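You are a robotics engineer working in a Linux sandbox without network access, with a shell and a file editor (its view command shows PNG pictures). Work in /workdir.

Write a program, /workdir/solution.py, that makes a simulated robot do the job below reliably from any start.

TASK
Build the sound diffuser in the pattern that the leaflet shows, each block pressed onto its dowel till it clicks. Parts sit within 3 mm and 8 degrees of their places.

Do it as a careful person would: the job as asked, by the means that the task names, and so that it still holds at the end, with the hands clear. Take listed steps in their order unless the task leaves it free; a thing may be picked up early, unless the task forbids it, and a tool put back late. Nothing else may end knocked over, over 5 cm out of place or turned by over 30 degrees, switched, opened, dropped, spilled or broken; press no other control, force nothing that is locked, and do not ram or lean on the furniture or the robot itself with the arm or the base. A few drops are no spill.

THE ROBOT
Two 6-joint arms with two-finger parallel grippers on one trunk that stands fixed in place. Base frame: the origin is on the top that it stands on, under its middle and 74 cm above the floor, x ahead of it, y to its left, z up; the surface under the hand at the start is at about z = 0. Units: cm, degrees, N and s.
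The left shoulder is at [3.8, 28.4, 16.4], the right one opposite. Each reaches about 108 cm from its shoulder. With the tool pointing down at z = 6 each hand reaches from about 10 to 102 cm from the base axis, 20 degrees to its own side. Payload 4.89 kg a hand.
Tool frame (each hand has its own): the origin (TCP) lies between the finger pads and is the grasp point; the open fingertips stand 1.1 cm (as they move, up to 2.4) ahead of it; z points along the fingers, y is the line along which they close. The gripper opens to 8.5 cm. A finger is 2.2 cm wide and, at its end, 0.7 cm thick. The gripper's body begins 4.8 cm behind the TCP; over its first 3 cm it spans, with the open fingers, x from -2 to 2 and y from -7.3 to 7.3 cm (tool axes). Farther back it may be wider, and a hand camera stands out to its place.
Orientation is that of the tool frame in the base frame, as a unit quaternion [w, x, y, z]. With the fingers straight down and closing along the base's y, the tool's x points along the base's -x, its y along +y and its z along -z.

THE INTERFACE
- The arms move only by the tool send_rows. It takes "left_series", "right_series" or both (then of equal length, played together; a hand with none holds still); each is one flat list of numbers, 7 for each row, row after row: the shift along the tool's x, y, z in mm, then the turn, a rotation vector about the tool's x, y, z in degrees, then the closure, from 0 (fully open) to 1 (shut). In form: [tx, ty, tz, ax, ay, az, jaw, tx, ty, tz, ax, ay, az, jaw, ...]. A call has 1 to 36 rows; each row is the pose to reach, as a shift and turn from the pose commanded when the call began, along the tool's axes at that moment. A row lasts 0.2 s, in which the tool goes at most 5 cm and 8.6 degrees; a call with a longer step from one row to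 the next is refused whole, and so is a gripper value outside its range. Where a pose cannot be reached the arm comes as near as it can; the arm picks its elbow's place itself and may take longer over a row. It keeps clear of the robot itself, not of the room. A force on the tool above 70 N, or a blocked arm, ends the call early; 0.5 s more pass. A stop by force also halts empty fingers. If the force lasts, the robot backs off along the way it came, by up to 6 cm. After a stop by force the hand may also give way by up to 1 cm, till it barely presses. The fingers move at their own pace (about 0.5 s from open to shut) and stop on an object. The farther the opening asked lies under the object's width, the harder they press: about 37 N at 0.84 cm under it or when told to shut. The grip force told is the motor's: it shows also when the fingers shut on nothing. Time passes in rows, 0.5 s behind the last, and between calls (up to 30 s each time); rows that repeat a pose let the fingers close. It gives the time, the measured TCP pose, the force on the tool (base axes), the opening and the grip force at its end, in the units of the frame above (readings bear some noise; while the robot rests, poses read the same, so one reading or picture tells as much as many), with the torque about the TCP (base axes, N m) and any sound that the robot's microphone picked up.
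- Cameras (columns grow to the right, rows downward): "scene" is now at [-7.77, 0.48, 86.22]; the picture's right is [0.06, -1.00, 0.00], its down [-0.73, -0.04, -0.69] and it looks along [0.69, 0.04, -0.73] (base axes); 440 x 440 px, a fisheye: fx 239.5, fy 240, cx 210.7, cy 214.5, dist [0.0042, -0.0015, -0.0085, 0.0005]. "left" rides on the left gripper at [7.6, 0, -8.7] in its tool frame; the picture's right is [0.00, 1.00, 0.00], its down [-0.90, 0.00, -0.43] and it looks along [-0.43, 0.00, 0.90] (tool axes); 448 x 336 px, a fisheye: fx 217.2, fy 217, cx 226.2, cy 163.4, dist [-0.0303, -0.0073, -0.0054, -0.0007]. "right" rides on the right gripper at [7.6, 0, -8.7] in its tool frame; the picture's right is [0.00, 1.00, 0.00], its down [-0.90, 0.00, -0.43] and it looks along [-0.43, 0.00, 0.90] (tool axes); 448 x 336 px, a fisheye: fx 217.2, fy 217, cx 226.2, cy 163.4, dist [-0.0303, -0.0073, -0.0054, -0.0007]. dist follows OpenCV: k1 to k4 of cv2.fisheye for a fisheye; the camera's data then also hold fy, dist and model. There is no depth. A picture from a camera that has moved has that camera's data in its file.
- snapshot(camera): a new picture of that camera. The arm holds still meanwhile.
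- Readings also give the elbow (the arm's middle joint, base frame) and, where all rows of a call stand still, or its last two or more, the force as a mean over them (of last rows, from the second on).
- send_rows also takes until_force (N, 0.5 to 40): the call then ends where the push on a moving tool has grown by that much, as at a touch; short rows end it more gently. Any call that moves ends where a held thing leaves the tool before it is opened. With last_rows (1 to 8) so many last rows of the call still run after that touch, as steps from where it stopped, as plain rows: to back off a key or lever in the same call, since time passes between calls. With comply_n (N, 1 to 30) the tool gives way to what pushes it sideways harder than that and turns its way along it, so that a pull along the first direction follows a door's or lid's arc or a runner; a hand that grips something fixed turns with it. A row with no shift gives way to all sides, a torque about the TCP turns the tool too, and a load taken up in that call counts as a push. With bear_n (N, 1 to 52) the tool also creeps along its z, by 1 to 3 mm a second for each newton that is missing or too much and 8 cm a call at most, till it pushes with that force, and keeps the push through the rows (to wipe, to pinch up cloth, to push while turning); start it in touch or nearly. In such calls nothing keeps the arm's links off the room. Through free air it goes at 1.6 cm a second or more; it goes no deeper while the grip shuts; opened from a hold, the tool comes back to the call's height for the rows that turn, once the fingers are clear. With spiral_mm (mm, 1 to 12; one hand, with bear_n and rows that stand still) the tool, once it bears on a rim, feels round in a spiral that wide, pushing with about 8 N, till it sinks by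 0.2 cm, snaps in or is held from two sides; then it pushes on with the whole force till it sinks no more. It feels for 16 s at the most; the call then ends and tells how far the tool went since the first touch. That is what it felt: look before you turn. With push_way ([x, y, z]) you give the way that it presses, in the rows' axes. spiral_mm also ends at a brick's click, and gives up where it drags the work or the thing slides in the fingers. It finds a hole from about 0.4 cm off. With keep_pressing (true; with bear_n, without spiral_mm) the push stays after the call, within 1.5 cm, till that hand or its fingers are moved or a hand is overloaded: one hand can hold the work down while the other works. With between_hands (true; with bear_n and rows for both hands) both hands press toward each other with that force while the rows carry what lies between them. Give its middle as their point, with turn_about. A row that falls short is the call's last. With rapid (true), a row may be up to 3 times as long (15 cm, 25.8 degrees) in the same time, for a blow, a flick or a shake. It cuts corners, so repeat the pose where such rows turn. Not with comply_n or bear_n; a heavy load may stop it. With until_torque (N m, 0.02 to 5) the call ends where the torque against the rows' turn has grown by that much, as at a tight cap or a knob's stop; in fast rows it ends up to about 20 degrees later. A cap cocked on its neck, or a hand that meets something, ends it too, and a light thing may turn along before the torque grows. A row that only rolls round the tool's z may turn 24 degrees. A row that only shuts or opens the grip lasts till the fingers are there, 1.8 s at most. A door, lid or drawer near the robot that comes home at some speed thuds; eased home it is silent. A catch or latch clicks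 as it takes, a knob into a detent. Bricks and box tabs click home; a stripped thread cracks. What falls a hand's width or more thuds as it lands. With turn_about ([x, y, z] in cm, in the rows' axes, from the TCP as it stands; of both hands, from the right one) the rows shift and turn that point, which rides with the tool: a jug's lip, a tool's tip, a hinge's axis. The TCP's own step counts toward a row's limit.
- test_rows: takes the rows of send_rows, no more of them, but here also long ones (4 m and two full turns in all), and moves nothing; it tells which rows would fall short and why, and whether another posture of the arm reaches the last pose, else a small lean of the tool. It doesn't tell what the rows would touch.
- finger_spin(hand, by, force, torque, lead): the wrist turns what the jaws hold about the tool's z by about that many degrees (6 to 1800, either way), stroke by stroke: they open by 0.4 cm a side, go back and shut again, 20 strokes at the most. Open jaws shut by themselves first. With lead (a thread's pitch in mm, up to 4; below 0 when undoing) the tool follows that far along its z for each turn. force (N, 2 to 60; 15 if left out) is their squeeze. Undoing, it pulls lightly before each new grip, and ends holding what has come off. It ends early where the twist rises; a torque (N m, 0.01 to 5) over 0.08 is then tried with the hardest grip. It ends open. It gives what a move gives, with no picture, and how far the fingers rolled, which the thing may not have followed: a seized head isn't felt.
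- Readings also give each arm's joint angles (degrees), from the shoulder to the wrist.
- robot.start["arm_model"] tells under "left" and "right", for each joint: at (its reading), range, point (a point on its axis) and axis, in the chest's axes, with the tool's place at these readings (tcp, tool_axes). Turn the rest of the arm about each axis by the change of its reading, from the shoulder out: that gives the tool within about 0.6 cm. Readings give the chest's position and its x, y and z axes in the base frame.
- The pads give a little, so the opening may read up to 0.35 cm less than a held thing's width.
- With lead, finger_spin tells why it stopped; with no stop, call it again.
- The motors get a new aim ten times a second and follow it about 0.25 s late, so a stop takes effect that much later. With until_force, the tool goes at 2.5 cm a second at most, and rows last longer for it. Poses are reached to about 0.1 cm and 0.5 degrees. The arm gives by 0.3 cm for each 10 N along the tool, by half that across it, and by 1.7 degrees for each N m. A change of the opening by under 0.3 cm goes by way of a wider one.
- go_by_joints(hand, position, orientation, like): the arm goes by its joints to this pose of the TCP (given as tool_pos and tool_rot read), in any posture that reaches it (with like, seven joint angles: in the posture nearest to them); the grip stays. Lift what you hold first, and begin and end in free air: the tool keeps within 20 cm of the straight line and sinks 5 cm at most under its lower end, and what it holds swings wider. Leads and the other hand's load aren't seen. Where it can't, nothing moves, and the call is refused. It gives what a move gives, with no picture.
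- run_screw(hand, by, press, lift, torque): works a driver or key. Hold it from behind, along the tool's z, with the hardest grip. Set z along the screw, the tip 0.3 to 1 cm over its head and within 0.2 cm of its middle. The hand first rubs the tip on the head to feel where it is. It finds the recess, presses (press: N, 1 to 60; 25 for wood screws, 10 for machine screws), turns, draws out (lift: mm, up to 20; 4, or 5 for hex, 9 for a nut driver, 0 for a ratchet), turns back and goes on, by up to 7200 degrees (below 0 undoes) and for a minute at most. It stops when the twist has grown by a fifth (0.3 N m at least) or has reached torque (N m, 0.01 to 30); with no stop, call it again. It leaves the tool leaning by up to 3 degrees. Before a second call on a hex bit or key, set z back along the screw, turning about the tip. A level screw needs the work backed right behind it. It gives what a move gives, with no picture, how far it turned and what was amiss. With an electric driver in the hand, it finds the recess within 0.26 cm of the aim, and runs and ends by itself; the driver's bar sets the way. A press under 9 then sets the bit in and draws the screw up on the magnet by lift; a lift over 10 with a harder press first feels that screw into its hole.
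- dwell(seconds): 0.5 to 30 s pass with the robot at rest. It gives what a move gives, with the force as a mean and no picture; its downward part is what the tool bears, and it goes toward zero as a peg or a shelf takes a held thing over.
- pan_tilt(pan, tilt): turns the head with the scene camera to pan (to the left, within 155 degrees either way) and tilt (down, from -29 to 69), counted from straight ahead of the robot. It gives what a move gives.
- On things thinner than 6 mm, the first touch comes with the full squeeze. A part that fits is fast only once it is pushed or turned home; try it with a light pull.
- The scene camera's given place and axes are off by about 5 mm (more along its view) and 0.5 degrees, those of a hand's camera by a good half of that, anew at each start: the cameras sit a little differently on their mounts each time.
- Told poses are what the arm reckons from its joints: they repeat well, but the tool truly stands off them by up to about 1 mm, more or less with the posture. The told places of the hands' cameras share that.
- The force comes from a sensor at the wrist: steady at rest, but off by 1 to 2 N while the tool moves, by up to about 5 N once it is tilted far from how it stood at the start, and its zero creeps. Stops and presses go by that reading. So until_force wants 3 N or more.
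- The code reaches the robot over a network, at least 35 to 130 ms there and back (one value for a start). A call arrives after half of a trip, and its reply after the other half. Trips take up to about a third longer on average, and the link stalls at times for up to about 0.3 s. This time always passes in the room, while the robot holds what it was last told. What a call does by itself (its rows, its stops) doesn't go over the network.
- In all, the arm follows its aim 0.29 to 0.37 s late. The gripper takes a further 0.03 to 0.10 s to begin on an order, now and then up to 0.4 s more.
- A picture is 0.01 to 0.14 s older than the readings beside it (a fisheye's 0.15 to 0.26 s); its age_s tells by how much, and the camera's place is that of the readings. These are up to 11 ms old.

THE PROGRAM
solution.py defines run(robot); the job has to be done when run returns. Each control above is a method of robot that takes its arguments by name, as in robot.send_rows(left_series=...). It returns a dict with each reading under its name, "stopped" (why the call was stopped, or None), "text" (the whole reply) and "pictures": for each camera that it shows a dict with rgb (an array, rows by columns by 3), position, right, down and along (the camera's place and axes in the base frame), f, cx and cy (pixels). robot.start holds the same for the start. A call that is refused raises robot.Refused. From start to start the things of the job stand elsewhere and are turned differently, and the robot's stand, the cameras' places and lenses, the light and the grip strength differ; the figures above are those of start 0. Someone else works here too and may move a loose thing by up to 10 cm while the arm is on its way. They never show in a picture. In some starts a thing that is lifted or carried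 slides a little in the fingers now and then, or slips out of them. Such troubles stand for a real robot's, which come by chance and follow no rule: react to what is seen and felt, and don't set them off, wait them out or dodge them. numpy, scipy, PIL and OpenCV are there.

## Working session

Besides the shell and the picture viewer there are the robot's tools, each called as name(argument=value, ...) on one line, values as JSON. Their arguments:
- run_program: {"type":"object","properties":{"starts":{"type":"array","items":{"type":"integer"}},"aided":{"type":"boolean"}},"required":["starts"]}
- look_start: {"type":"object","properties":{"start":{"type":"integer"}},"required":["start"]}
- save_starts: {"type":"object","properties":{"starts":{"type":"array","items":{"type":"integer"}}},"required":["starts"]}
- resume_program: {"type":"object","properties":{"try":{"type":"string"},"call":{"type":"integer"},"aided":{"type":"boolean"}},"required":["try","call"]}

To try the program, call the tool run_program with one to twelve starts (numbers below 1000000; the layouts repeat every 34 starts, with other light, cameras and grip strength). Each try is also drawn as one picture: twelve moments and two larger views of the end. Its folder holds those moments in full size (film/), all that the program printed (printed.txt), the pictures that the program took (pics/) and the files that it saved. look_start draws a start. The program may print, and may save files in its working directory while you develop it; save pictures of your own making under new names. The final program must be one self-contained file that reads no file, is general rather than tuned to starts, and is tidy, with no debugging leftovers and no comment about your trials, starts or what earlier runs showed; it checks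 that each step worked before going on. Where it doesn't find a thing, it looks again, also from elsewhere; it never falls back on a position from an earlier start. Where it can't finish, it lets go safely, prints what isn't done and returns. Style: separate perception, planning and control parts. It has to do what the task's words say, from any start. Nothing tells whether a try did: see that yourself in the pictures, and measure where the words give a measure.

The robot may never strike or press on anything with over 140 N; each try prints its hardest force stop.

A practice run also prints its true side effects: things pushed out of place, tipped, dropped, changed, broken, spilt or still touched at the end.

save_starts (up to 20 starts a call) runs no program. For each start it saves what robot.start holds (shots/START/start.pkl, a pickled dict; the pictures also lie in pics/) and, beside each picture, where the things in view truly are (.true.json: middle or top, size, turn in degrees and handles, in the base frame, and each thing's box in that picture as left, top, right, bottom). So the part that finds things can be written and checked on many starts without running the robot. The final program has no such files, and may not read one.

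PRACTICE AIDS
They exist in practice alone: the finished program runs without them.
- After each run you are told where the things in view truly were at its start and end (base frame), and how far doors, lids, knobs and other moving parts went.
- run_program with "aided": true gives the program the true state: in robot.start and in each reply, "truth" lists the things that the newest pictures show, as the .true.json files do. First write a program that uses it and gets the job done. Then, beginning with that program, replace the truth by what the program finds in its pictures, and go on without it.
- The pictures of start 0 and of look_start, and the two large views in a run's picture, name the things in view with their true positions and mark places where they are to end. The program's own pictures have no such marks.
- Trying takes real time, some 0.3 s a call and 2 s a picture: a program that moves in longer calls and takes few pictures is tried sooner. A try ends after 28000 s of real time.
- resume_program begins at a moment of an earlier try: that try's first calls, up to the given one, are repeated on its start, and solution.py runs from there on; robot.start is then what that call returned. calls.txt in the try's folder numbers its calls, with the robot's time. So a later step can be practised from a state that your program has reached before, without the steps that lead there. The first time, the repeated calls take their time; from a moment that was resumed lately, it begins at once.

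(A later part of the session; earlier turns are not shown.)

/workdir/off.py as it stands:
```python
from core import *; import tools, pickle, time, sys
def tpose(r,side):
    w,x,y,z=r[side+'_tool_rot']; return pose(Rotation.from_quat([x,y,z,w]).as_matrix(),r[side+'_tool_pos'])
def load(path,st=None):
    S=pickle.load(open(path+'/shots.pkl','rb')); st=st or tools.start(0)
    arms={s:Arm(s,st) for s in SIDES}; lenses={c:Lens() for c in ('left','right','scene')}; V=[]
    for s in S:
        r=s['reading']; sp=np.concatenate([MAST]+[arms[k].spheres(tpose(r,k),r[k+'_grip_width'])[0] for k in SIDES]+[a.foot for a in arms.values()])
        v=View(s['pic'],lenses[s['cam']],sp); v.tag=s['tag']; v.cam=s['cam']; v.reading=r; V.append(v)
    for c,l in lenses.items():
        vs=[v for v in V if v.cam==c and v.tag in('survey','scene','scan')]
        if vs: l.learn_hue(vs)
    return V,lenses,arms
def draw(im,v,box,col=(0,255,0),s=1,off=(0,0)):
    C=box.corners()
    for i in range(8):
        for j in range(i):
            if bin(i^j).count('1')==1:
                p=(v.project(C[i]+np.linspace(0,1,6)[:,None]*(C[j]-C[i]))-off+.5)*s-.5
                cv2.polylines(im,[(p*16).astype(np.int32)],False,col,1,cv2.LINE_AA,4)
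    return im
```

```bash
cd /workdir && cat parts/p6_control* parts/p7_task* | head -c 29500
```

```text
# ======================================================================================
# Control
# ======================================================================================
class Setback(Exception):
    """A step didn't work out; the job looks again and plans anew."""


class Stuck(Exception):
    """The job can't go on."""


def paced(start, leg, stride):
    """One pose for each row along a leg: at most `stride` cm or its like in degrees, and eased at both ends."""
    path = [start, *leg]
    lengths = np.cumsum([0] + [max(d, a / 1.65, 1e-6) for d, a in map(gap, path, path[1:])])
    if lengths[-1] < 1e-3:
        return []
    pace = np.ones(int(np.ceil(lengths[-1] / stride)) + 1)
    pace[[0, -1]] = 0.5
    marks = np.cumsum(pace) / pace.sum() * lengths[-1]
    after = np.minimum(np.searchsorted(lengths, marks), len(path) - 1)
    return [blend(path[i - 1], path[i], (mark - lengths[i - 1]) / (lengths[i] - lengths[i - 1])) for mark, i in zip(marks, after)]


class Body:
    """Moves the arms and takes the pictures."""

    def __init__(self, robot):
        self.robot, self.reading = robot, robot.start
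        self.arms = {side: Arm(side, robot.start) for side in SIDES}
        self.hands = {side: Hand(self.measured(side)) for side in SIDES}
        self.lenses = {camera: Lens() for camera in (*SIDES, "scene")}
        self.jaws = dict.fromkeys(SIDES, 0.0)
        self.clicked = False

    def measured(self, side):
        w, x, y, z = self.reading[side + "_tool_rot"]
        return pose(Rotation.from_quat([x, y, z, w]).as_matrix(), self.reading[side + "_tool_pos"])

    def width(self, side):
        return self.reading[side + "_grip_width"]

    def holds_block(self, side):
        return self.jaws[side] == 1 and abs(self.width(side) - WIDTH) < 0.4

    def send(self, side, poses, **options):
        """One call of rows; tells whether it ran to its end."""
        hand = self.hands[side]
        rows = []
        for T in poses:
            step = inverse(hand.T) @ T
            rows += [*(10 * step[:3, 3]), *rotvec(step[:3, :3]), self.jaws[side]]
        try:
            self.reading = self.robot.send_rows(**{side + "_series": [float(value) for value in rows]}, **options)
        except self.robot.Refused as refusal:
            raise Setback(f"a move was refused: {refusal}")
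        self.clicked |= "snap" in str(self.reading.get("heard"))
        stopped = self.reading["stopped"]
        hand.T = self.measured(side) if stopped or "bear_n" in options else poses[-1]
        return not stopped

    def follow(self, side, legs, stride=4.6, **options):
        """Runs along legs of poses; tells whether the hand got to their end."""
        poses = [self.hands[side].T]
        for leg in legs:
            poses += paced(poses[-1], leg, stride)
        poses = poses[1:] + poses[-1:]
        while poses:
            count = 1
            while count < min(36, len(poses)) and gap(self.hands[side].T, poses[count])[1] < 100:
                count += 1
            if not self.send(side, poses[:count], **options):
                return False
            poses = poses[count:]
        return True

    def travel(self, side, legs, stride=4.6):
        """Runs along legs through free air."""
        arrived = self.follow(side, legs, stride)
        hand = self.hands[side]
        distance, angle = gap(self.measured(side), hand.T)
        if distance > 0.15 or angle > 0.8:
            hand.T = self.measured(side)
        if not arrived or distance > 1.5 or angle > 5:
            raise Setback(f"the {side} hand didn't arrive: {self.reading['stopped']}")

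    def feel(self, side, poses, force, stride=0.5):
        """Runs slowly along poses; tells whether the hand met that force on the way."""
        return not self.follow(side, [poses], stride, until_force=force)

    def search_hole(self, side):
        """Feels round for the dowel with the held block, and presses it on."""
        down = [float(value) for value in -Z @ self.hands[side].T[:3, :3]]
        self.send(side, [self.hands[side].T] * 5, bear_n=12, spiral_mm=4, push_way=down)

    def relax(self, side):
        """Takes the push off the hand, which stays where it is."""
        self.send(side, [self.measured(side)] * 2)

    def grip(self, side, opening):
        self.jaws[side] = 1 - opening / FULL_OPENING
        self.send(side, [self.hands[side].T])
        self.hands[side].opening = WIDTH if self.holds_block(side) else max(opening, self.width(side))

    def turn_head(self, pan, tilt_down):
        self.reading = self.robot.pan_tilt(pan=pan, tilt=tilt_down)

    def view(self, camera, picture):
        spheres = [MAST]
        for side, arm in self.arms.items():
            spheres += [arm.foot, arm.spheres(self.measured(side), self.width(side))[0]]
        return View(picture, self.lenses[camera], np.concatenate(spheres))

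    def look(self, camera):
        return self.view(camera, self.robot.snapshot(camera=camera)["pictures"][camera])


def go(body, planner, move):
    """Runs the route of a move, once the other arm has made way for all of it."""
    idle, needed = other(move.side), planner.swept(move)
    in_the_way = sphere_gap(planner.body_spheres(idle), needed) < ARM_GAP
    if in_the_way or not planner.is_parked(idle):
        legs = planner.parking(idle, needed)
        if legs:
            body.travel(idle, legs)
    try:
        if sphere_gap(planner.body_spheres(idle), needed) < ARM_GAP:
            raise Setback(f"the {idle} arm can't make way")
        body.travel(move.side, move.legs)
    except Setback:
        planner.failures.append((move.side, move.ready if move.goal is None else move.goal))
        raise


# ======================================================================================
# The job: looking about
# ======================================================================================
SURVEY_SPOTS = ((58, 54), (40, 54), (22, 54), (22, 31), (40, 31), (58, 31), (44, 9), (22, 9))  # on the left half
HOLE_CONTRAST = 0.2


class Scout:
    """Decides where to look, and keeps the world model in step with the pictures."""

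    def __init__(self, body, planner, world):
        self.body, self.planner, self.world = body, planner, world
        self.lost_near = []  # places from where blocks went missing
        self.unfound = 0  # blocks that the last thorough search didn't turn up

    def held(self):
        return [Block(hand.block.colour, hand.T @ inverse(hand.grasp)) for hand in self.body.hands.values() if hand.block]

    def missing(self, colour):
        known = [block.colour for block in self.world.loose + self.held()] + list(self.world.placed.values())
        return EACH - known.count(colour)

    def look_at(self, point, distance, count=1, **wishes):
        """Up to `count` pictures of a point, each from elsewhere."""
        views = []
        for _ in range(count + 2):
            move = self.planner.viewpoint(np.array(point, float), distance, unlike=views, **wishes)
            if not move:
                break
            try:
                go(self.body, self.planner, move)
            except Setback:
                continue
            views.append(self.body.look(move.side))
            if len(views) == count:
                break
        return views

    def sweep(self, distance=44):
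        """Pictures of the whole desk."""
        return [view for side, sign in SIDES.items() for x, y in SURVEY_SPOTS
                for view in self.look_at((x, sign * y, 0), distance, sides=[side]) or self.look_at((x, sign * y, 0), distance)]

    def learn_hues(self, views):
        for lens in self.body.lenses.values():
            lens.learn_hue([view for view in views if view.lens is lens])

    def check_shoulders(self):
        """Finds the tall blocks that a shoulder could sweep away, before either arm turns."""
        body, planner = self.body, self.planner
        views = [body.view(camera, picture) for camera, picture in body.reading["pictures"].items()]
        for side, hand in body.hands.items():
            body.travel(side, [straight(hand.T, shifted(hand.T, max(0, 38 - hand.T[2, 3]) * Z))])
        for side, arm in body.arms.items():
            for shape in ((18, 58, 40, 90, 0), (-3, 82, 52, 90, 0), PARKED[0]):
                goal = arm.forward(np.array([(planner.joints(side)[0], *shape)]))[0]
                legs = planner.route(side, goal, beside=planner.body_spheres(other(side)))
                if legs:
                    body.travel(side, legs)
                    views += [] if shape is PARKED[0] else [body.look(side)]
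        body.turn_head(0, 62)
        views.append(body.look("scene"))
        self.learn_hues(views)
        for colour in ("blue", "black"):
            self.world.loose += search_blocks(views, self.world, colour, planner.fixtures(), ((3, 34), (-70, 70)))
        planner.hold_yaw = False

    def survey(self):
        """Finds all the things of the job and reads the leaflet."""
        world = self.world
        self.check_shoulders()
        for distance in (44, 50, 46):
            views = self.sweep(distance)
            self.learn_hues(views)
            world.desk, world.sheet = search_desk(views), search_sheet(views)
            frame = search_frame(views, world)
            if world.sheet is not None and frame.support > 0.2:
                break
        else:
            raise Stuck("the frame or the leaflet isn't to be seen")
        world.frame = frame.T
        views = self.calibrate(views)
        world.boards = search_boards(views, world)
        world.loose = []
        self.add_blocks(views)
        self.read_pattern(views)

    def calibrate(self, views):
        """Learns from pictures of the frame how the hand cameras sit; gives the pictures that still show it truly."""
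        world = self.world
        for _ in range(3):
            close = [view for side in SIDES for view in self.look_at(apply(world.frame, 2 * Z), 25, 3, sides=[side])]
            latest = search_frame(close[-2:] or views, world)
            moved = latest.support > 0.2 and gap(latest.T, world.frame)[0] > 1.5
            frame = None if moved else calibrate_lenses(views + close, world)
            if frame is not None:
                world.frame = frame @ flat_pose(0, 0, 0 if hanger_lead(views + close, frame, world.loose) > 0 else 180)
                return views + close
            views = self.sweep()
            world.frame = search_frame(views, world).T
        raise Stuck("the frame isn't to be seen well")

    def read_pattern(self, views):
        """Reads the leaflet till three pictures agree."""
        world = self.world
        chart, readings = apply(world.sheet, (*CHART_AT, 1.0)), []
        for distance in (30, 24, 36, None):
            readings += filter(None, (read_chart(view, world.sheet, world.loose) for view in views))
            likeliest_reading = max(readings, key=readings.count, default=None)
            if readings.count(likeliest_reading) >= (3 if distance else 1):
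                world.pattern = likeliest_reading
                return
            views = self.look_at(chart, distance, 2, way=world.sheet[:3, 2] + 0.3 * Z, spread=15) if distance else []
        raise Stuck("the leaflet's pattern can't be read")

    def add_blocks(self, views, near=None, radius=0.0):
        """Adds the missing blocks that these pictures show, all over the desk or near a point."""
        region = {} if near is None else {"region": [(middle - radius, middle + radius) for middle in near[:2]]}
        for colour in ("orange", "blue", "black", "cream"):
            if views and self.missing(colour) > 0:
                self.world.loose += search_blocks(views, self.world, colour, self.planner.fixtures(), **region)

    def examine_doubtful(self):
        """Takes a close look at blocks that the pictures leave in doubt, and drops those that are too many."""
        world = self.world
        for block in sorted(world.loose, key=lambda block: block.support):
            if not block.examined and (block.support < 0.65 or self.missing(block.colour) < 0):
                block.examined = True
                views = self.look_at(block.centre, 26, 2, but=block)
                if views:
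                    world.loose.remove(block)
                    region = [(middle - 7, middle + 7) for middle in block.centre[:2]]
                    for found in search_blocks(views, world, block.colour, self.planner.fixtures(), region):
                        found.examined = True
                        world.loose.append(found)
        for block in sorted(world.loose, key=lambda block: block.support):
            if self.missing(block.colour) < 0:
                world.loose.remove(block)

    def find_blocks(self):
        """Looks for the blocks that are missing: near where they were, all over the desk, then in its hidden corners."""
        def lacking():
            self.examine_doubtful()
            return sum(self.missing(colour) for colour in COLOURS)

        views = []
        while self.lost_near:
            point = self.lost_near.pop() * (1, 1, 0) + 3 * Z
            if lacking() > self.unfound:
                views = self.look_at(point, 36, 3)
                self.confirm_frame(views)
                self.add_blocks(views, point, 24)
        world = self.world
        if lacking() > self.unfound or not any(block.colour == world.due() for block in world.loose):
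            views += self.sweep(46)
            self.confirm_frame(views)
            world.boards = search_boards(views, world)
            self.add_blocks(views)
            spots = grid(np.arange(5, 76, 3), np.arange(world.desk[0] + 2, world.desk[1], 3), [2.5])
            spots = spots[np.min([box.distance(spots) for box in world.screens() + world.leaflet_boxes()], axis=0) > 1.5]
            for _ in range(14):
                if not lacking():
                    break
                seen = sum(view.sees(spots, world.screens()) * (30 / np.linalg.norm(spots - view.eye, axis=1)) ** 2 for view in views)
                spot = spots[np.argmin(seen)]
                spots = spots[np.linalg.norm(spots - spot, axis=1) > 9]
                close = self.look_at(spot, 32)
                views += close
                self.add_blocks(close, spot, 20)
        self.unfound = lacking()

    def confirm_frame(self, views):
        """Finds the frame anew if the nearest of these pictures shows its place, but not the frame."""
        world = self.world
        for view in best_views(views, apply(world.frame, 3 * Z), [], 1):
            if view.sees(world.frame_boxes()[0].corners()).mean() > 0.7 and track_frame(view, world, self.held()) is None:
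                self.find_frame()

    def find_frame(self):
        world = self.world
        middle = world.frame[:3, 3]
        views = self.look_at(middle + 4 * Z, 40, 2)
        fit = search_frame(views, world, *[(c - 16, c + 16) for c in middle[:2]])
        if fit.support < 0.5:
            fit = search_frame(self.sweep(46), world)
        if fit.support < 0.35:
            raise Setback("the frame isn't to be seen")
        world.frame = fit.T

    def lose(self, block):
        self.world.loose.remove(block)
        self.lost_near.append(block.centre)

    def review(self, view, but=None):
        """Forgets the blocks that a picture shows to be gone from their places."""
        for block in list(self.world.loose):
            if block is not but and seems_gone(view, block, self.world.screens(block) + self.held()):
                self.lose(block)

    def track_block(self, block, view):
        """Refines a block's pose and ends from a close picture."""
        world = self.world
        self.review(view, block)
        screens = world.screens(block)
        supports = screens + world.boards + world.frame_boxes()
        fit = refit_block([view], block.colour, block.T, screens, supports)
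        if fit.support < 0.5:
            self.lose(block)
            raise Setback(f"a {block.colour} block isn't where it was")
        joint = fit_block([view] + block.views[:3], block.colour, fit.T, screens, (0.4, 0.3, 0.25), 0.7)
        agreed = joint.support > fit.support - 0.2 and gap(joint.T, fit.T)[0] < 0.5
        same_axis = fit.T[:3, 2] @ block.T[:3, 2] > 0.8
        block.T, block.views = (joint.T, [view] + block.views) if agreed else (fit.T, [view])
        block.T, block.ends_known = settled(block, world), block.ends_known and same_axis
        if not block.ends_known and block.T[2, 2] < -0.5:
            block.turn_ends()
        for end in (1, -1):
            contrast = hole_contrast(view, block, end, screens)
            if contrast is not None:
                if (contrast > HOLE_CONTRAST) == (end == 1):
                    block.turn_ends()
                block.ends_known = True
                break

    def seek_hole(self, block):
        """Looks at an end of a lying block, to see whether that is the one with the hole."""
        block.ends_sought = True
        middle = apply(self.world.frame, 0 * Z)
        for end in sorted((1, -1), key=lambda end: -end * block.T[:3, 2] @ (unit(middle - block.centre) + 3 * Z)):
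            normal = end * block.T[:3, 2]
            point = block.centre + (block.half[2] + 0.6) * normal
            if not block.ends_known and normal[2] > -0.25:
                for view in self.look_at(point, 19, way=normal + 0.85 * Z, spread=8, but=block):
                    self.track_block(block, view)

    def track_held(self, side, view):
        """Measures how the block sits in the fingers."""
        hand, tool = self.body.hands[side], self.body.measured(side)
        fit = fit_held(view, hand.block.colour, tool @ inverse(hand.grasp))
        if fit.support > 0.35:
            hand.grasp = inverse(fit.T) @ tool


# ======================================================================================
# The job: building
# ======================================================================================
MOST_STEPS = 220


class Builder:
    def __init__(self, robot):
        self.world, self.body = World(), Body(robot)
        self.planner = Planner(self.body.arms, self.body.hands, self.world)
        self.scout = Scout(self.body, self.planner, self.world)
        self.misses = 0  # of the held block at the dowel

    def build(self):
        self.scout.survey()
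        for _ in range(MOST_STEPS):
            try:
                side = self.busy_hand()
                if side:
                    self.deliver(side)
                elif self.world.due():
                    self.fetch()
                else:
                    return
            except Setback as setback:
                print("Trying again:", setback)
        raise Stuck("too many tries")

    def busy_hand(self):
        """The hand that holds a block, if any; one that has lost its block is opened."""
        for side, hand in self.body.hands.items():
            if hand.block and self.body.holds_block(side):
                return side
            if hand.block:
                print(f"A {hand.block.colour} block has slipped out of the {side} hand.")
                self.scout.lost_near.append(apply(hand.T @ inverse(hand.grasp), 0 * Z))
                hand.block = None
                self.body.travel(side, [straight(hand.T, shifted(hand.T, max(0, 20 - hand.T[2, 3]) * Z))])
                self.body.grip(side, FULL_OPENING)
        return None

    def is_ready(self, move):
        distance, angle = gap(self.body.hands[move.side].T, move.ready)
        return distance < 3.5 and angle < 12

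    def fetch(self):
        """Goes to the next block, looks at it and takes it."""
        scout, planner = self.scout, self.planner
        scout.find_blocks()
        move = planner.next_pick()
        if not move:
            raise Stuck(f"no {self.world.due()} block can be found or reached")
        block = move.block
        if block.turns_left() == 1 and not (block.ends_known or block.ends_sought):
            scout.seek_hole(block)
            return
        go(self.body, planner, move)
        scout.track_block(block, self.body.look(move.side))
        if not scout.lost_near:
            move = planner.next_pick()
            if move and move.block is block and self.is_ready(move):
                self.take(move)

    def take(self, move):
        body, planner, side, block = self.body, self.planner, move.side, move.block
        hand = body.hands[side]
        go(body, planner, move)
        body.grip(side, move.opening)
        arrived = not body.feel(side, [move.goal], 6) and gap(body.measured(side), move.goal)[0] < 0.5
        if arrived:
            body.grip(side, 0)
        if not body.holds_block(side):
            planner.failures.append((side, move.goal))
            body.grip(side, min(FULL_OPENING, max(move.opening, body.width(side) + 0.8)))
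            self.withdraw(side, move.ready)
            self.scout.lose(block)
            raise Setback(f"the {block.colour} block wasn't grasped")
        lift = planner.lift(side, move.goal, block)
        self.world.loose.remove(block)
        hand.block, hand.grasp, self.misses = block, centred(inverse(block.T) @ move.goal), 0
        cell = self.cell_under(block)
        if cell and self.holds_fast(side):
            self.leave_on(side, cell)
            return
        body.travel(side, [lift], 2.5)
        self.scout.track_held(side, body.look(side))

    def withdraw(self, side, to):
        """Draws the empty hand back, and opens it."""
        self.body.travel(side, [straight(self.body.hands[side].T, to)], 2.5)
        self.body.grip(side, FULL_OPENING)

    def cell_under(self, block):
        """The free cell of its own colour on which a block sits home, if any."""
        return next((cell for cell in self.world.free_cells(block.colour) if block.turns_left() == 0
                     and gap(self.world.frame @ seat(cell, block.colour), block.T)[0] < 0.4), None)

    def holds_fast(self, side):
        """Tries the held block with a light pull."""
        body = self.body
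        body.relax(side)
        seated = body.hands[side].T
        fast = body.feel(side, [shifted(seated, 0.9 * Z)], 4.5, 0.15) and body.holds_block(side)
        if fast:
            body.follow(side, [[seated]], 0.3)
        return fast

    def deliver(self, side):
        """Takes the held block to its dowel, or else to a free spot."""
        body, planner, scout, world = self.body, self.planner, self.scout, self.world
        hand = body.hands[side]
        move = hand.block.colour == world.due() and self.misses < 4 and planner.seating(side)
        if not move:
            self.set_down(side)
            return
        go(body, planner, move)
        view = body.look(side)
        scout.track_held(side, view)
        scout.review(view)
        frame = track_frame(view, world, scout.held())
        if frame is None:
            planner.failures.append((side, move.goal))
            scout.find_frame()
            raise Setback("the frame wasn't where it had been")
        world.frame = frame
        move = planner.seating(side)
        if move and self.is_ready(move):
            self.press_on(move)

    def press_on(self, move):
        """Lowers the held block between its neighbours, and presses it onto the dowel till it clicks."""
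        body, side = self.body, move.side
        hand = body.hands[side]

        def height():
            return body.measured(side)[2, 3] - move.goal[2, 3]

        path = self.planner.descent(move)
        over = shifted(path[0], (move.ready[2, 3] - path[0][2, 3]) * Z)
        body.clicked = False
        body.travel(side, [straight(hand.T, over)], 1.5)
        if not body.feel(side, path, 6, 0.35):
            body.feel(side, [shifted(move.goal, -0.7 * Z)], 12, 0.15)
        before = np.inf
        while not body.clicked and body.holds_block(side) and 0.5 < height() < before - 0.5:
            before = height()
            body.search_hole(side)
        if not body.clicked and body.holds_block(side) and height() < 0.5:
            body.feel(side, [shifted(hand.T, -0.9 * Z)], 18, 0.15)
        if body.holds_block(side) and (body.clicked or (height() < 0.5 and self.holds_fast(side))):
            self.leave_on(side, move.cell)
            return
        self.misses += 1
        if self.misses > 1:
            self.planner.failures.append((side, move.goal))
        body.travel(side, [straight(hand.T, shifted(hand.T, (move.ready[2, 3] - hand.T[2, 3]) * Z))], 1.0)
        raise Setback("the block didn't click home")

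    def leave_on(self, side, cell):
        body, hand = self.body, self.body.hands[side]
        self.world.placed[cell], hand.block = hand.block.colour, None
        body.relax(side)
        body.grip(side, RELEASE_OPENING)
        self.withdraw(side, shifted(hand.T, max(5, TRAVEL_HEIGHT + 2.5 - hand.T[2, 3]) * Z))

    def set_down(self, side):
        """Puts the held block down on a free spot, and lets go of it once the desk bears it."""
        body, planner, scout = self.body, self.planner, self.scout
        hand = body.hands[side]
        move = planner.set_down(side)
        if not move:
            raise Stuck("there is no room to put a block down")
        go(body, planner, move)
        view = body.look(side)
        scout.track_held(side, view)
        scout.review(view)
        move = planner.set_down(side)
        if not (move and self.is_ready(move)):
            return
        go(body, planner, move)
        borne = body.feel(side, [shifted(move.goal, -1.6 * Z)], 4, 0.25)
        if not body.holds_block(side):
            return
        if not borne or body.measured(side)[2, 3] > move.goal[2, 3] + 1.5:
            planner.failures.append((side, move.goal))
            body.travel(side, [straight(hand.T, move.ready)], 1.5)
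            raise Setback("the spot isn't as it looked")
        block, hand.block = hand.block, None
        block.T, block.views, block.moves = hand.T @ inverse(hand.grasp), [], block.moves + 1
        block.T = settled(block, self.world)
        self.world.loose.append(block)
        body.relax(side)
        body.grip(side, 7.0)
        self.withdraw(side, backed(hand.T, 9))

    def finish(self):
        """Lets go of what is still held, takes the hands away, and tells what isn't done."""
        for _ in range(6):
            try:
                side = self.busy_hand()
                if side:
                    self.set_down(side)
                    continue
                for side in SIDES:
                    legs = self.planner.parking(side)
                    if legs and not self.planner.is_parked(side):
                        self.body.travel(side, legs)
                break
            except (Setback, Stuck) as trouble:
                print("While clearing the hands:", trouble)
        left = [cell for cell in CELLS if cell not in self.world.placed]
        print(f"Not done: the dowels at (row, column) {left} have no block." if left else "All twelve blocks have clicked home.")


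def run(robot):
    builder = Builder(robot)
    try:
        builder.build()
    except (Setback, Stuck) as reason:
        print("Stopping:", reason)
    builder.finish()
```

```bash
cd /workdir && cat parts/p6_control* parts/p7_task* | tail -c +29400; cat dev_tail.py dv.py why.py sm lg tl ed.py
```

```text
# ---------------- dev instrumentation
import pickle, time, traceback, builtins
np.set_printoptions(precision=2, suppress=True, linewidth=200)
_S = dict(shots=[], t0=time.time(), b=None, calls=0)
def log(*a):
    b = _S['b']
    with open('log.txt', 'a') as f: builtins.print(f"[{b.body.reading['t'] if b else 0:.0f} p{len(_S['shots'])}]", *a, file=f)
def print(*a): log('PRINT', *a)
def bs(b): return f"{b.colour}{b.centre} t{angle_between(b.T[:3,2],Z):.0f} s{b.support:.2f}"
def gs(g): return f"{g[:3,3]} {rotvec(g[:3,:3]@DOWN.T)}"
def spy(owner, name, after):
    f = getattr(owner, name) if owner else globals()[name]
    def g(*a, **k):
        t = time.process_time(); r = f(*a, **k); after(r, time.process_time() - t, *a, **k); return r
    setattr(owner, name, g) if owner else globals().__setitem__(name, g)
def _state():
    b = _S['b']; w = b.world
    return dict(frame=w.frame, sheet=w.sheet, desk=w.desk, boards=[x.T for x in w.boards], loose=[(x.colour, x.T, x.ends_known, x.moves) for x in w.loose], pattern=dict(w.pattern), placed=dict(w.placed),
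                hands={s: (h.T, h.opening, h.block.colour if h.block else None, h.grasp) for s, h in b.body.hands.items()}, lenses={c: (l.error, l.hue) for c, l in b.body.lenses.items()})
def _view(r, dt, self, camera, picture):
    r.n = len(_S['shots'])
    _S['shots'].append(dict(cam=camera, pic={k: v for k, v in picture.items() if k != 'rgb'}, png=cv2.imencode('.png', np.asarray(picture['rgb'], np.uint8))[1], tag='',
                            reading={k: v for k, v in self.reading.items() if k not in ('pictures', 'arm_model', 'truth', 'text')}, state=_state()))
spy(Body, 'view', _view)
def _send(r, dt, self, side, poses, **o):
    _S['calls'] += 1; R = self.reading
    if R['stopped'] or R.get('heard') or 'bear_n' in o: log('  send', side[0], o.get('until_force', 'spiral' if o else ''), 'p', R[side + '_tool_pos'], 'F', R[side + '_ft_force'], 'w', R[side + '_grip_width'], (R['stopped'] or '').replace('stopped in row', '').replace('the force on the tool changed', 'F')[:(150 if 'bear_n' in o else 24 if o else 90)], R.get('heard'))
    elif gap(self.measured(side), poses[-1])[0] > 0.5: log('  SHORT', side[0], poses[-1][:3, 3], R[side + '_tool_pos'], R[side + '_joint angles'], R['text'][:200])
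spy(Body, 'send', _send)
spy(Scout, 'check_shoulders', lambda r, dt, s: log('shoulders', [bs(b) for b in s.world.loose], [s.planner.free_yaws(k) for k in SIDES]))
spy(Scout, 'survey', lambda r, dt, s: log('survey', s.world.desk, s.world.frame[:2, 3], round(heading(s.world.frame[:, 0]), 1), ''.join(c[:3][-1] + c[0] for c in s.world.pattern.values()), [l.error[:3] for l in s.body.lenses.values()], '\n   ' + '\n   '.join(bs(b) for b in s.world.loose)))
spy(Scout, 'look_at', lambda r, dt, s, p, d, n=1, **k: log('look_at', np.array(p), d, len(r), 'of', n) if d < 43 or not r else 0)
spy(Scout, 'add_blocks', lambda r, dt, s, v, near=None, radius=0: log('add', near, {c: s.missing(c) for c in COLOURS if s.missing(c)}))
spy(Scout, 'lose', lambda r, dt, s, b: log('LOSE', bs(b)))
spy(Scout, 'find_frame', lambda r, dt, s: log('FINDFRAME', s.world.frame[:2, 3], round(heading(s.world.frame[:, 0]), 1)))
spy(Scout, 'track_block', lambda r, dt, s, b, v: log('tracked', bs(b), b.ends_known, len(b.views)))
spy(None, 'hole_contrast', lambda r, dt, v, b, e, s: log('  hole', b.colour, e, round(r, 3), 't', round(angle_between(b.T[:3, 2], Z))) if r is not None else 0)
spy(None, 'fit_held', lambda r, dt, v, c, T: log('  held', c, round(r.support, 2), r.count, (inverse(T) @ r.T)[:3, 3], rotvec((inverse(T) @ r.T)[:3, :3])))
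spy(None, 'track_frame', lambda r, dt, v, w, o=(): log('  frame', None if r is None else ((inverse(w.frame) @ r)[:2, 3], round(heading((inverse(w.frame) @ r)[:, 0]), 2)), round(fit_frame([v], w, w.frame if r is None else r, (.15,), o).support, 2)))
spy(Planner, 'next_pick', lambda r, dt, s: log('pick', r and (r.side, bs(r.block), r.opening, 'tilt', round(tilt(r.goal)), 'pitch', round(tilt(inverse(r.block.T) @ r.goal))), f'{dt:.1f}s'))
spy(Planner, 'set_down', lambda r, dt, s, side: log('set_down', r and (r.goal[:3, 3], round(tilt(r.goal))), f'{dt:.1f}s'))
spy(Planner, 'seating', lambda r, dt, s, side: log('NO SEATING', gs(s.hands[side].grasp)) if not r and tilt(s.hands[side].grasp) < 25 else 0)
spy(Builder, 'leave_on', lambda r, dt, s, side, cell: log('PLACED', cell, s.world.placed[cell], len(s.world.placed)))
_po = Builder.press_on
def _p(self, move): _S['goal'] = move.goal; _S['sp'] = 0; return _po(self, move)
Builder.press_on = _p
_lo = Builder.leave_on
def _l(self, side, cell):
    if 'goal' in _S: log('  ERR', side[0], self.body.hands[side].block.colour, (inverse(_S['goal']) @ self.body.measured(side))[:3, 3], 'spirals', _S['sp'], 'pitch', round(tilt(self.body.hands[side].grasp)))
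    return _lo(self, side, cell)
Builder.leave_on = _l
spy(Body, 'search_hole', lambda r, dt, s, side: _S.__setitem__('sp', _S['sp'] + 1))
_init = Builder.__init__
def _i(self, robot): _init(self, robot); _S['b'] = self
Builder.__init__ = _i
_fetch = Builder.fetch
def _f(self):
    if self.body.reading['t'] > 1500: raise Stuck('DEV LIMIT')
    return _fetch(self)
Builder.fetch = _f
_run = run
def run(robot):
    try: _run(robot)
    except Exception: log('CRASH', traceback.format_exc())
    log('END placed', len(_S['b'].world.placed), 'calls', _S['calls'], 'real', round(time.time() - _S['t0']), 'cpu', round(time.process_time()))
    pickle.dump(dict(shots=_S['shots'], state=_state()), open('dev.pkl', 'wb'))
from core import *; import tools, pickle, time, sys, glob
from off import tpose, draw
np.set_printoptions(precision=2, suppress=True, linewidth=200)
class Run:
    def __init__(s, name):
        s.path=glob.glob('runs/'+name)[0]; s.D=pickle.load(open(s.path+'/dev.pkl','rb')); s.S=s.D['shots']
        st=tools.start(0); s.arms={k:Arm(k,st) for k in SIDES}
    def view(s,i):
        sh=s.S[i]; r=sh['reading']; pic=dict(sh['pic']); pic['rgb']=cv2.imdecode(sh['png'],1)
        sp=np.concatenate([MAST]+[s.arms[k].spheres(tpose(r,k),r[k+'_grip_width'])[0] for k in SIDES]+[a.foot for a in s.arms.values()])
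        if not hasattr(s,'lenses'):
            s.lenses={}
            for c,(e,h) in s.D['state']['lenses'].items():
                l=Lens(); l.error=e; l.hue=h; s.lenses[c]=l
        v=View(pic,s.lenses[sh['cam']],sp); v.cam=sh['cam']; v.reading=r; v.state=sh['state']; v.n=i; return v
    def world(s,i=None):
        st=s.D['state'] if i is None else s.S[i]['state']; w=World(); w.frame=st['frame']; w.sheet=st['sheet']; w.desk=st['desk']
        w.boards=[Box(T,BOARD_SIZE) for T in st['boards']]; w.pattern=dict(st['pattern']); w.placed=dict(st['placed'])
        for c,T,ek,m in st['loose']:
            b=Block(c,T); b.ends_known=ek; b.moves=m; w.loose.append(b)
        return w
    def planner(s,i=None):
        st=s.D['state'] if i is None else s.S[i]['state']; w=s.world(i)
        hands={k:Hand(T,o,Block(c,np.eye(4)) if c else None,g) for k,(T,o,c,g) in st['hands'].items()}
        p=Planner(s.arms,hands,w); p.hold_yaw=False; return p
    def img(s,i,sc=1,boxes=True):
        v=s.view(i); im=np.ascontiguousarray(cv2.resize(v.rgb.astype(np.uint8),None,fx=sc,fy=sc,interpolation=cv2.INTER_CUBIC))
        if boxes:
            w=s.world(i)
            for b in w.loose+w.placed_boxes()+w.frame_boxes()[:1]:
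                if v.sees(b.centre[None]).all() or True:
                    if (b.centre-v.eye)@v.axes[2]>2: draw(im,v,b,(0,255,0),sc)
            for k,(T,o,c,g) in v.state['hands'].items():
                if c: draw(im,v,Box(tpose(v.reading,k)@inverse(g),block_size(c)),(255,0,255),sc)
        cv2.putText(im,f"{i} {v.cam} t={v.reading['t']:.0f}",(4,14),0,0.45,(255,255,0),1); return im
def save(ims,path,cols=3):
    h=max(i.shape[0] for i in ims); w=max(i.shape[1] for i in ims); rows=(len(ims)+cols-1)//cols
    M=np.zeros((rows*h,cols*w,3),np.uint8)
    for k,i in enumerate(ims): M[k//cols*h:k//cols*h+i.shape[0],k%cols*w:k%cols*w+i.shape[1]]=i
    cv2.imwrite(path,M[...,::-1])
if __name__=='__main__':
    R=Run(sys.argv[1]); save([R.img(int(i),1,sys.argv[2]=='b') for i in sys.argv[3:]],'v/a.png',min(3,len(sys.argv)-3))
from dv import *
import collections
def why(p,b,purpose):
    C=collections.Counter()
    for side in SIDES:
        print(side,'yaws',p.free_yaws(side),p.joints(side).round())
        for cost,g in grasps(b.colour):
            for spin in (0,90,180,270):
                T=b.T@flat_pose(0,0,spin)@g
                if tilt(T)>MOST_TILT: continue
                if p.later_cost(side,b,g,purpose) is None: C[side,'later']+=1; continue
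                q,sp=p.arms[side].inverse(T)
                if sp[0]<1.5: C[side,'reach']+=1; continue
                c=p.clearance(side,T,WIDTH,but=b)[0]
                if c==-9: C[side,'yaw']+=1; continue
                if c<=GRASP_MARGIN: C[side,'shut',round(max(c,-3))]+=1; continue
                ops=[o for o in (7.4,6.4,5.6) if p.clearance(side,T,o,but=b)[0]>GRASP_MARGIN]
                if not ops: C[side,'open']+=1; continue
                ready=p.free_pose(side,[backed(T,by) for by in (7,10,13,17)],FULL_OPENING)
                if ready is None: C[side,'ready']+=1; continue
                if p.clearance(side,straight(ready,T),ops[-1],but=b).min()<=GRASP_MARGIN: C[side,'approach']+=1; continue
                if not p.lift(side,T,b): C[side,'lift']+=1; continue
                if not p.route(side,ready): C[side,'route']+=1; continue
                C[side,'OK']+=1
    print(sorted(C.items(),key=str))
if __name__=='__main__':
    R=Run(sys.argv[1]); p=R.planner(None if sys.argv[2]=='-' else int(sys.argv[2]))
    print(p.world.desk, p.world.sheet[:3,3])
    for b in p.world.loose:
        if b.colour==p.world.due(): print(b.colour,b.centre,b.T[:3,2],b.ends_known); why(p,b,'shift')
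#!/bin/bash
for d in runs/$1_start*; do s=${d#runs/}; echo "== $s"; ./lg $s | grep -E "PRINT|CRASH|END|LOSE|FINDFRAME|NO SEAT|Error|File|SHORT" | sed 's/PRINT //; s/Trying again: //' | awk '{k=$0; sub(/^\[[^]]*\] /,"",k); if (k!=p) print; p=k}' | cut -c1-${2:-150} | tail -${3:-12}; done
#!/bin/bash
sed 's/array//g; s/np.float64//g; s/  */ /g; s/\[ /[/g; s/ \]/]/g' runs/$1/log.txt
#!/bin/bash
# tl run from to
./lg $1 | awk -F'[[ ]' -v a=$2 -v b=$3 '/^\[/ && $2+0>=a && $2+0<=b' | grep -vE "${4:-held|frame \(}" | sed "s/'//g" | cut -c1-${5:-150}
def sub(path, a, b):
    import glob
    path=glob.glob('/workdir/parts/'+path+'*')[0] if not path.endswith('.py') else path
    s=open(path).read(); assert s.count(a)==1, (path, a[:60], s.count(a)); open(path,'w').write(s.replace(a,b))
```

```bash
cd /workdir && cat parts/p4a_views*
```

```text
# ======================================================================================
# Perception: pictures, colours and edges
# ======================================================================================
def soft(x, width):
    """A soft test for x > 0."""
    return 0.5 + 0.5 * np.tanh(x / (2 * width))


def tones(rgb):
    """Log ratios green / red and blue / green, and log brightness; shade changes only the last."""
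    log = np.log(rgb + 4)
    return log[..., 1] - log[..., 0], log[..., 2] - log[..., 1], np.log(rgb.mean(-1) + 4)


LOOKS = {  # how much a pixel looks like each material, from its tones relative to those of the desk
    "cream": lambda u, v, l: soft(u - 0.35 * v + 0.08 * l - 0.025, 0.012) * soft(0.19 - np.abs(v + 0.04), 0.025) * soft(l + 0.6, 0.1),
    "orange": lambda u, v, l: soft(-u - 0.35 * v - 0.36, 0.04) * soft(-v - 0.05, 0.04) * soft(-u - 0.17, 0.03),
    "blue": lambda u, v, l: soft(u - 0.23, 0.04) * soft(v - 0.33, 0.05) * soft(0.3 - l, 0.1),
    "black": lambda u, v, l: soft(v + 0.5 * u - 0.25 * l - 0.33, 0.035) * soft(0.62 - u - v, 0.05) * soft(-0.25 - l, 0.1),
    "desk": lambda u, v, l: soft(0.05 - np.abs(u - 0.3 * v), 0.01) * soft(0.14 - np.abs(v), 0.03) * soft(l + 1, 0.1),
    "board": lambda u, v, l: soft(0.3 * v - u - 0.045, 0.012) * soft(u + 0.2, 0.02) * soft(0.14 - np.abs(v), 0.03),
    "paper": lambda u, v, l: soft(v - 0.14, 0.025) * soft(0.45 - v, 0.03) * soft(l + 0.55, 0.12),
    "brass": lambda u, v, l: soft(u - v - 0.25, 0.05) * soft(u + 0.22, 0.04),
}


class Lens:
    """What is learnt about one camera: how it sits on its mount, and the desk's hue in its pictures."""

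    def __init__(self):
        self.error = np.zeros(6)  # shift (cm) and turn (radians), in the camera's axes
        self.hue = (-0.19, -0.34)

    def learn_hue(self, views):
        if not views:
            return
        spots = grid(np.arange(8, 70, 1.5), np.arange(-50, 50, 1.5), [0])
        u, v, _ = tones(np.concatenate([view.sample(view.smooth, spots)[view.sees(spots)] for view in views]))
        wood = (u > -0.42) & (u < -0.03) & (v > -0.55) & (v < -0.15)
        desk = wood & (np.abs(u - np.percentile(u[wood], 68)) < 0.03)
        self.hue = (float(np.median(u[desk])), float(np.median(v[desk])))


class View:
    """One fisheye picture, with the places where the robot itself is in the way."""

    def __init__(self, picture, lens, robot_spheres):
        self.lens = lens
        self.rgb = np.asarray(picture["rgb"], np.float32)
        self.smooth = cv2.GaussianBlur(self.rgb, (0, 0), 0.8)
        self._position = np.array(picture["position"], float)
        self._axes = np.array([picture["right"], picture["down"], picture["along"]], float)
        self._focal = np.array([picture["f"], picture.get("fy", picture["f"])])
        self._middle = np.array([picture["cx"], picture["cy"]])
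        self._dist = np.array(picture["dist"], float)
        self._mounted, self._looks = (None,), {}
        self.clear = self._clear_pixels(robot_spheres)

    def _mount(self):
        error = self.lens.error
        if self._mounted[0] is not error:
            axes = Rotation.from_rotvec(error[3:]).as_matrix().T @ self._axes
            self._mounted = error, self._position + error[:3] @ self._axes, axes
        return self._mounted

    @property
    def eye(self):
        return self._mount()[1]

    @property
    def axes(self):
        return self._mount()[2]

    def project(self, points):
        q = (points - self.eye) @ self.axes.T
        radius = np.hypot(q[..., 0], q[..., 1]) + 1e-9
        angle = np.arctan2(radius, q[..., 2])
        a, k = np.minimum(angle, 1.4) ** 2, self._dist
        bent = angle * (1 + a * (k[0] + a * (k[1] + a * (k[2] + a * k[3]))))
        return q[..., :2] * (bent / radius)[..., None] * self._focal + self._middle

    def _clear_pixels(self, spheres):
        """1 where the picture shows the room, 0 on the robot and outside the lens circle."""
        clear = np.zeros(self.rgb.shape[:2], np.uint8)
        cv2.circle(clear, tuple(int(c) for c in self._middle), int(0.96 * self._focal[0]), 1, -1)
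        clear[[0, 1, -2, -1]], clear[:, [0, 1, -2, -1]] = 0, 0
        offsets = spheres[:, :3] - self.eye
        distance = np.linalg.norm(offsets, axis=1)
        ahead = (distance > 1.3 * spheres[:, 3]) & (offsets @ self.axes[2] > 0.1 * distance)
        sizes = 1.1 * self._focal[0] * np.arcsin(spheres[ahead, 3] / distance[ahead]) + 2
        for pixel, size in zip(self.project(spheres[ahead, :3]), sizes):
            cv2.circle(clear, tuple(int(c) for c in pixel), int(size), 0, -1)
        return clear

    @staticmethod
    def lookup(image, pixels, how=cv2.INTER_LINEAR):
        flat = pixels.reshape(-1, 2).astype(np.float32)
        padded = np.concatenate([flat, np.zeros((1024 - len(flat) % 1024, 2), np.float32)]).reshape(-1, 1024, 2)
        values = cv2.remap(image, padded, None, how).reshape((-1,) + image.shape[2:])
        return values[:len(flat)].reshape(pixels.shape[:-1] + image.shape[2:])

    def sample(self, image, points):
        return self.lookup(image, self.project(points))

    def sees(self, points, screens=(), pixels=None):
        pixels = self.project(points) if pixels is None else pixels
        seen = self.lookup(self.clear, pixels, cv2.INTER_NEAREST) > 0
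        for box in screens:
            seen &= ~box.hides(self.eye, points, 0.15)
        return seen

    def relative_tones(self):
        u, v, l = tones(self.smooth)
        u, v = u - self.lens.hue[0], v - self.lens.hue[1]
        wood = (self.clear > 0) & (u > -0.2) & (u < 0.05) & (np.abs(v) < 0.12)
        level = np.percentile((l - 3 * np.minimum(u, 0))[wood], 55) if wood.sum() > 2000 else 4.9
        return u, v, l - np.float32(level)

    def _brighter_than_around(self, blur, window):
        green = self.rgb[..., 1]
        around = cv2.medianBlur(green.astype(np.uint8), int(window) | 1)
        return np.log(cv2.GaussianBlur(green, (0, 0), blur) + 10) - np.log(around + np.float32(10))

    def looks(self, material):
        """Picture of how much each pixel looks like a material, from 0 to 1."""
        key = material, self.lens.hue
        if key not in self._looks:
            if material == "dowel":
                likeness = np.clip(self._brighter_than_around(1.2, 15) / 0.35, 0, 1)
            else:
                likeness = LOOKS[material](*self.relative_tones())
            if material == "cream":
                glare = soft(self.smooth[..., 0] - 248, 2) * soft(self.smooth[..., 1] - 228, 4)
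                window = np.clip(2.8 * WIDTH * self._focal[0] / max(self.eye[2] - 3, 1), 21, 201)
                likeness = np.maximum(likeness, glare) * (0.45 + 0.55 * soft(self._brighter_than_around(1.2, window) - 0.08, 0.02))
            self._looks[key] = likeness.astype(np.float32)
        return self._looks[key]


def agreement(views, material, points, screens=(), doubt=0.5):
    """How much points look like a material, as a mean over the views that see them; and in how many views."""
    total, count = np.zeros(points.shape[:-1]), np.zeros(points.shape[:-1])
    for view in views:
        pixels = view.project(points)
        rays = unit(points - view.eye)
        weight = view.sees(points, screens, pixels) * np.clip(-2.5 * rays[..., 2] - 0.9, 0.05, 1)
        total += weight * view.lookup(view.looks(material), pixels)
        count += weight
    return total / (count + doubt), count


def best_views(views, point, screens, most):
    """The nearest views that show a point."""
    around = point + 1.5 * CORNERS
    seeing = [view for view in views if view.sees(around, screens).mean() > 0.4]
    return sorted(seeing, key=lambda view: np.linalg.norm(view.eye - point))[:most]


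def screens_between(screens, eye, centre, radius):
    """Those of the screens that stand near the line of sight."""
    line = eye + np.linspace(0, 1, 24)[:, None] * (centre - eye)
    return [box for box in screens if box.distance(line).min() < radius]


@dataclass
class Outline:
    """Points on the edges of a rigid thing, each with the normals of the two faces that meet there."""
    points: np.ndarray
    first: np.ndarray
    second: np.ndarray

    @staticmethod
    def of_box(box, spacing, top_only=False):
        rows = []
        for along in range(2 if top_only else 3):
            a, b = (1 - along, 2) if along < 2 else (0, 1)
            n = max(2, int(round(2 * box.half[along] / spacing)))
            for s, t, share in grid([-1, 1], [1] if top_only else [-1, 1], (np.arange(n) + 0.5) / n):
                first, second = s * np.eye(3)[a], t * np.eye(3)[b]
                rows.append(((first + second + 0.9 * (2 * share - 1) * np.eye(3)[along]) * box.half, first, second))
        points, first, second = (np.array(column) for column in zip(*rows))
        return Outline(apply(box.T, points), first @ box.T[:3, :3].T, second @ box.T[:3, :3].T)

    @staticmethod
    def of_dowel(cell):
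        out = compass(12)
        return Outline((*PITCH * cell_offset(cell), DOWEL_EDGE) + DOWEL_RADIUS * out, out, np.tile(Z, (len(out), 1)))

    def sight(self, T, eye):
        """Points, lines of sight, the way across each edge, and the two face normals, for one pose or many."""
        back = np.swapaxes(T[..., :3, :3], -1, -2)
        points, first, second = self.points @ back + T[..., None, :3, 3], self.first @ back, self.second @ back
        rays = unit(points - eye)
        facing = -(rays * first).sum(-1), -(rays * second).sum(-1)
        across = unit(facing[0][..., None] * second - facing[1][..., None] * first)
        return points, across, (first, second), facing


@functools.lru_cache(maxsize=None)
def block_outline(colour, spacing):
    return Outline.of_box(Box(np.eye(4), np.subtract(block_size(colour), 2 * EDGE_INSET)), spacing)


def counted_faces(colour, normals, facing):
    """Faces that show their colour: the pale blocks differ from the desk only where lit from above."""
    return [(f > 0) & ((n[..., 2] > 0.7) | (colour != "cream")) for n, f in zip(normals, facing)]


def silhouette_score(views, colour, poses, screens):
    """For each pose, by how much more the inside of a block's outline has its colour than the outside."""
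    outline = block_outline(colour, 2.3)
    total, count = np.zeros(len(poses)), np.zeros(len(poses))
    for view in views:
        points, across, normals, facing = outline.sight(poses, view.eye)
        first, second = counted_faces(colour, normals, facing)
        which, edge = np.nonzero(first ^ second)
        points, outward = points[which, edge], across[which, edge] * np.where(first[which, edge], 0.55, -0.55)[:, None]
        near = screens_between(screens, view.eye, poses[0, :3, 3], 7)
        seen = view.sees(points, near)
        looks = view.looks(colour)
        step = view.sample(looks, points - outward) - 0.8 * view.sample(looks, points + outward)
        total += np.bincount(which, seen * step, len(poses))
        count += np.bincount(which, seen, len(poses))
    return total / (count + 3)


def match_edges(view, outline, T, reach, screens, colour):
    """Looks across each visible edge for the step in the picture; gives points, ways across, offsets and trust."""
    points, across, normals, facing = outline.sight(T, view.eye)
    most, least = np.maximum(*facing), np.minimum(*facing)
    rim = least < 0
    usable = (most > 0.12) & (rim | (least > 0.2))
    if colour == "dowel":
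        usable &= facing[0] < 0.15
    usable[usable] = view.sees(points[usable], screens)
    points, rim = points[usable], rim[usable]
    across = across[usable] * np.where(facing[0] > facing[1], 1, -1)[usable, None]
    pixel = np.linalg.norm(points - view.eye, axis=1) / 217
    if not len(points):
        return points, across, pixel, pixel, pixel
    n = int(np.ceil(2 * max(reach / pixel.mean(), 1.5))) + 4
    steps = np.arange(-n, n + 1) / 2
    pixels = view.project(points[:, None] + (steps * pixel[:, None])[..., None] * across[:, None])
    rgb = view.lookup(view.smooth, pixels)
    mean = ndimage.uniform_filter1d(rgb, 9, axis=1) + 12
    change = (rgb[:, 3:] - rgb[:, :-3]) / (mean[:, 3:] + mean[:, :-3]) * 2
    light = change.mean(-1)
    plain = np.linalg.norm(rgb[:, 3:] - rgb[:, :-3], axis=-1)
    strength = np.sqrt(light ** 2 + 3 * ((change - light[..., None]) ** 2).sum(-1))
    middles = (steps[3:] + steps[:-3]) / 2
    merit = strength / (strength + 0.12) * np.exp(-0.5 * (middles / (0.4 * n)) ** 2)
    if colour == "dowel":
        merit *= light < 0
    elif colour in ("orange", "blue", "black"):
        looks = view.lookup(view.looks(colour), pixels)
        inner = ndimage.shift(looks, (0, 3), order=0, mode="nearest")[:, :-3]
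        outer = ndimage.shift(looks, (0, -3), order=0, mode="nearest")[:, 3:]
        merit *= 0.25 + inner * np.where(rim[:, None], 1 - 0.7 * outer, outer)
    peak = np.zeros_like(plain, bool)
    peak[:, 1:-1] = (plain[:, 1:-1] >= plain[:, :-2]) & (plain[:, 1:-1] > plain[:, 2:])
    best = np.clip((merit * peak).argmax(1), 1, len(middles) - 2)
    rows = np.arange(len(points))
    before, at, after = (plain[rows, best + k] for k in (-1, 0, 1))
    fine = np.clip(0.5 * (after - before) / np.maximum(2 * at - before - after, 1e-6), -1, 1)
    offset = (middles[best] + fine / 2) * pixel
    found = (merit * peak)[rows, best] > 0
    return points, across, offset, found * soft(strength[rows, best] - 0.045, 0.012) * soft(at - 4, 1), pixel


@dataclass
class Fit:
    T: np.ndarray
    support: float  # share of the visible edge points that lie on an edge in the pictures
    count: int


def fit_pose(views, parts, T, freedom, reaches, screens=()):
    """Moves a model till its edges lie on those in the pictures.

    parts lists (outline, colour); freedom says how far the pose may stray along (cm) and about (degrees) its own
    axes; screens is a list of boxes or gives one for a pose.
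    """
    spread = np.concatenate([freedom[:3], np.radians(freedom[3:])])
    start, support, count = T, 0.0, 0
    radius = max(np.linalg.norm(outline.points, axis=1).max() for outline, _ in parts) + 1
    for reach in reaches:
        boxes = screens(T) if callable(screens) else screens
        rows = []
        for view in views:
            near = screens_between(boxes, view.eye, T[:3, 3], radius)
            for outline, colour in parts:
                points, across, offset, trust, pixel = match_edges(view, outline, T, reach, near, colour)
                levers = np.cross(points - T[:3, 3], across)
                rows.append(np.column_stack([across @ T[:3, :3], levers @ T[:3, :3], offset, trust, pixel]))
        rows = np.concatenate(rows) if rows else np.zeros((0, 1))
        if len(rows) < 6:
            return Fit(T, 0.0, len(rows))
        J, (offset, trust, pixel) = rows[:, :-3], rows[:, -3:].T
        D = inverse(start) @ T
        strayed = np.concatenate([D[:3, 3], np.radians(rotvec(D[:3, :3]))])
        step = np.zeros(6)
        for scale in (0.6, 0.35, 0.2, 0.2):
            misfit = (offset - J @ step) / np.maximum(scale * reach, 0.6 * pixel)
            weight = trust / (1 + misfit ** 2) / (0.04 + 0.8 * pixel) ** 2
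            step = np.linalg.solve(J.T @ (weight[:, None] * J) + np.diag(spread ** -2.0),
                                   J.T @ (weight * offset) - strayed / spread ** 2)
        T = T @ pose(Rotation.from_rotvec(step[3:]).as_matrix(), step[:3])
        support, count = float(np.mean(trust * (np.abs(offset - J @ step) < 0.05 + 0.7 * pixel))), len(rows)
    return Fit(T, support, count)
```

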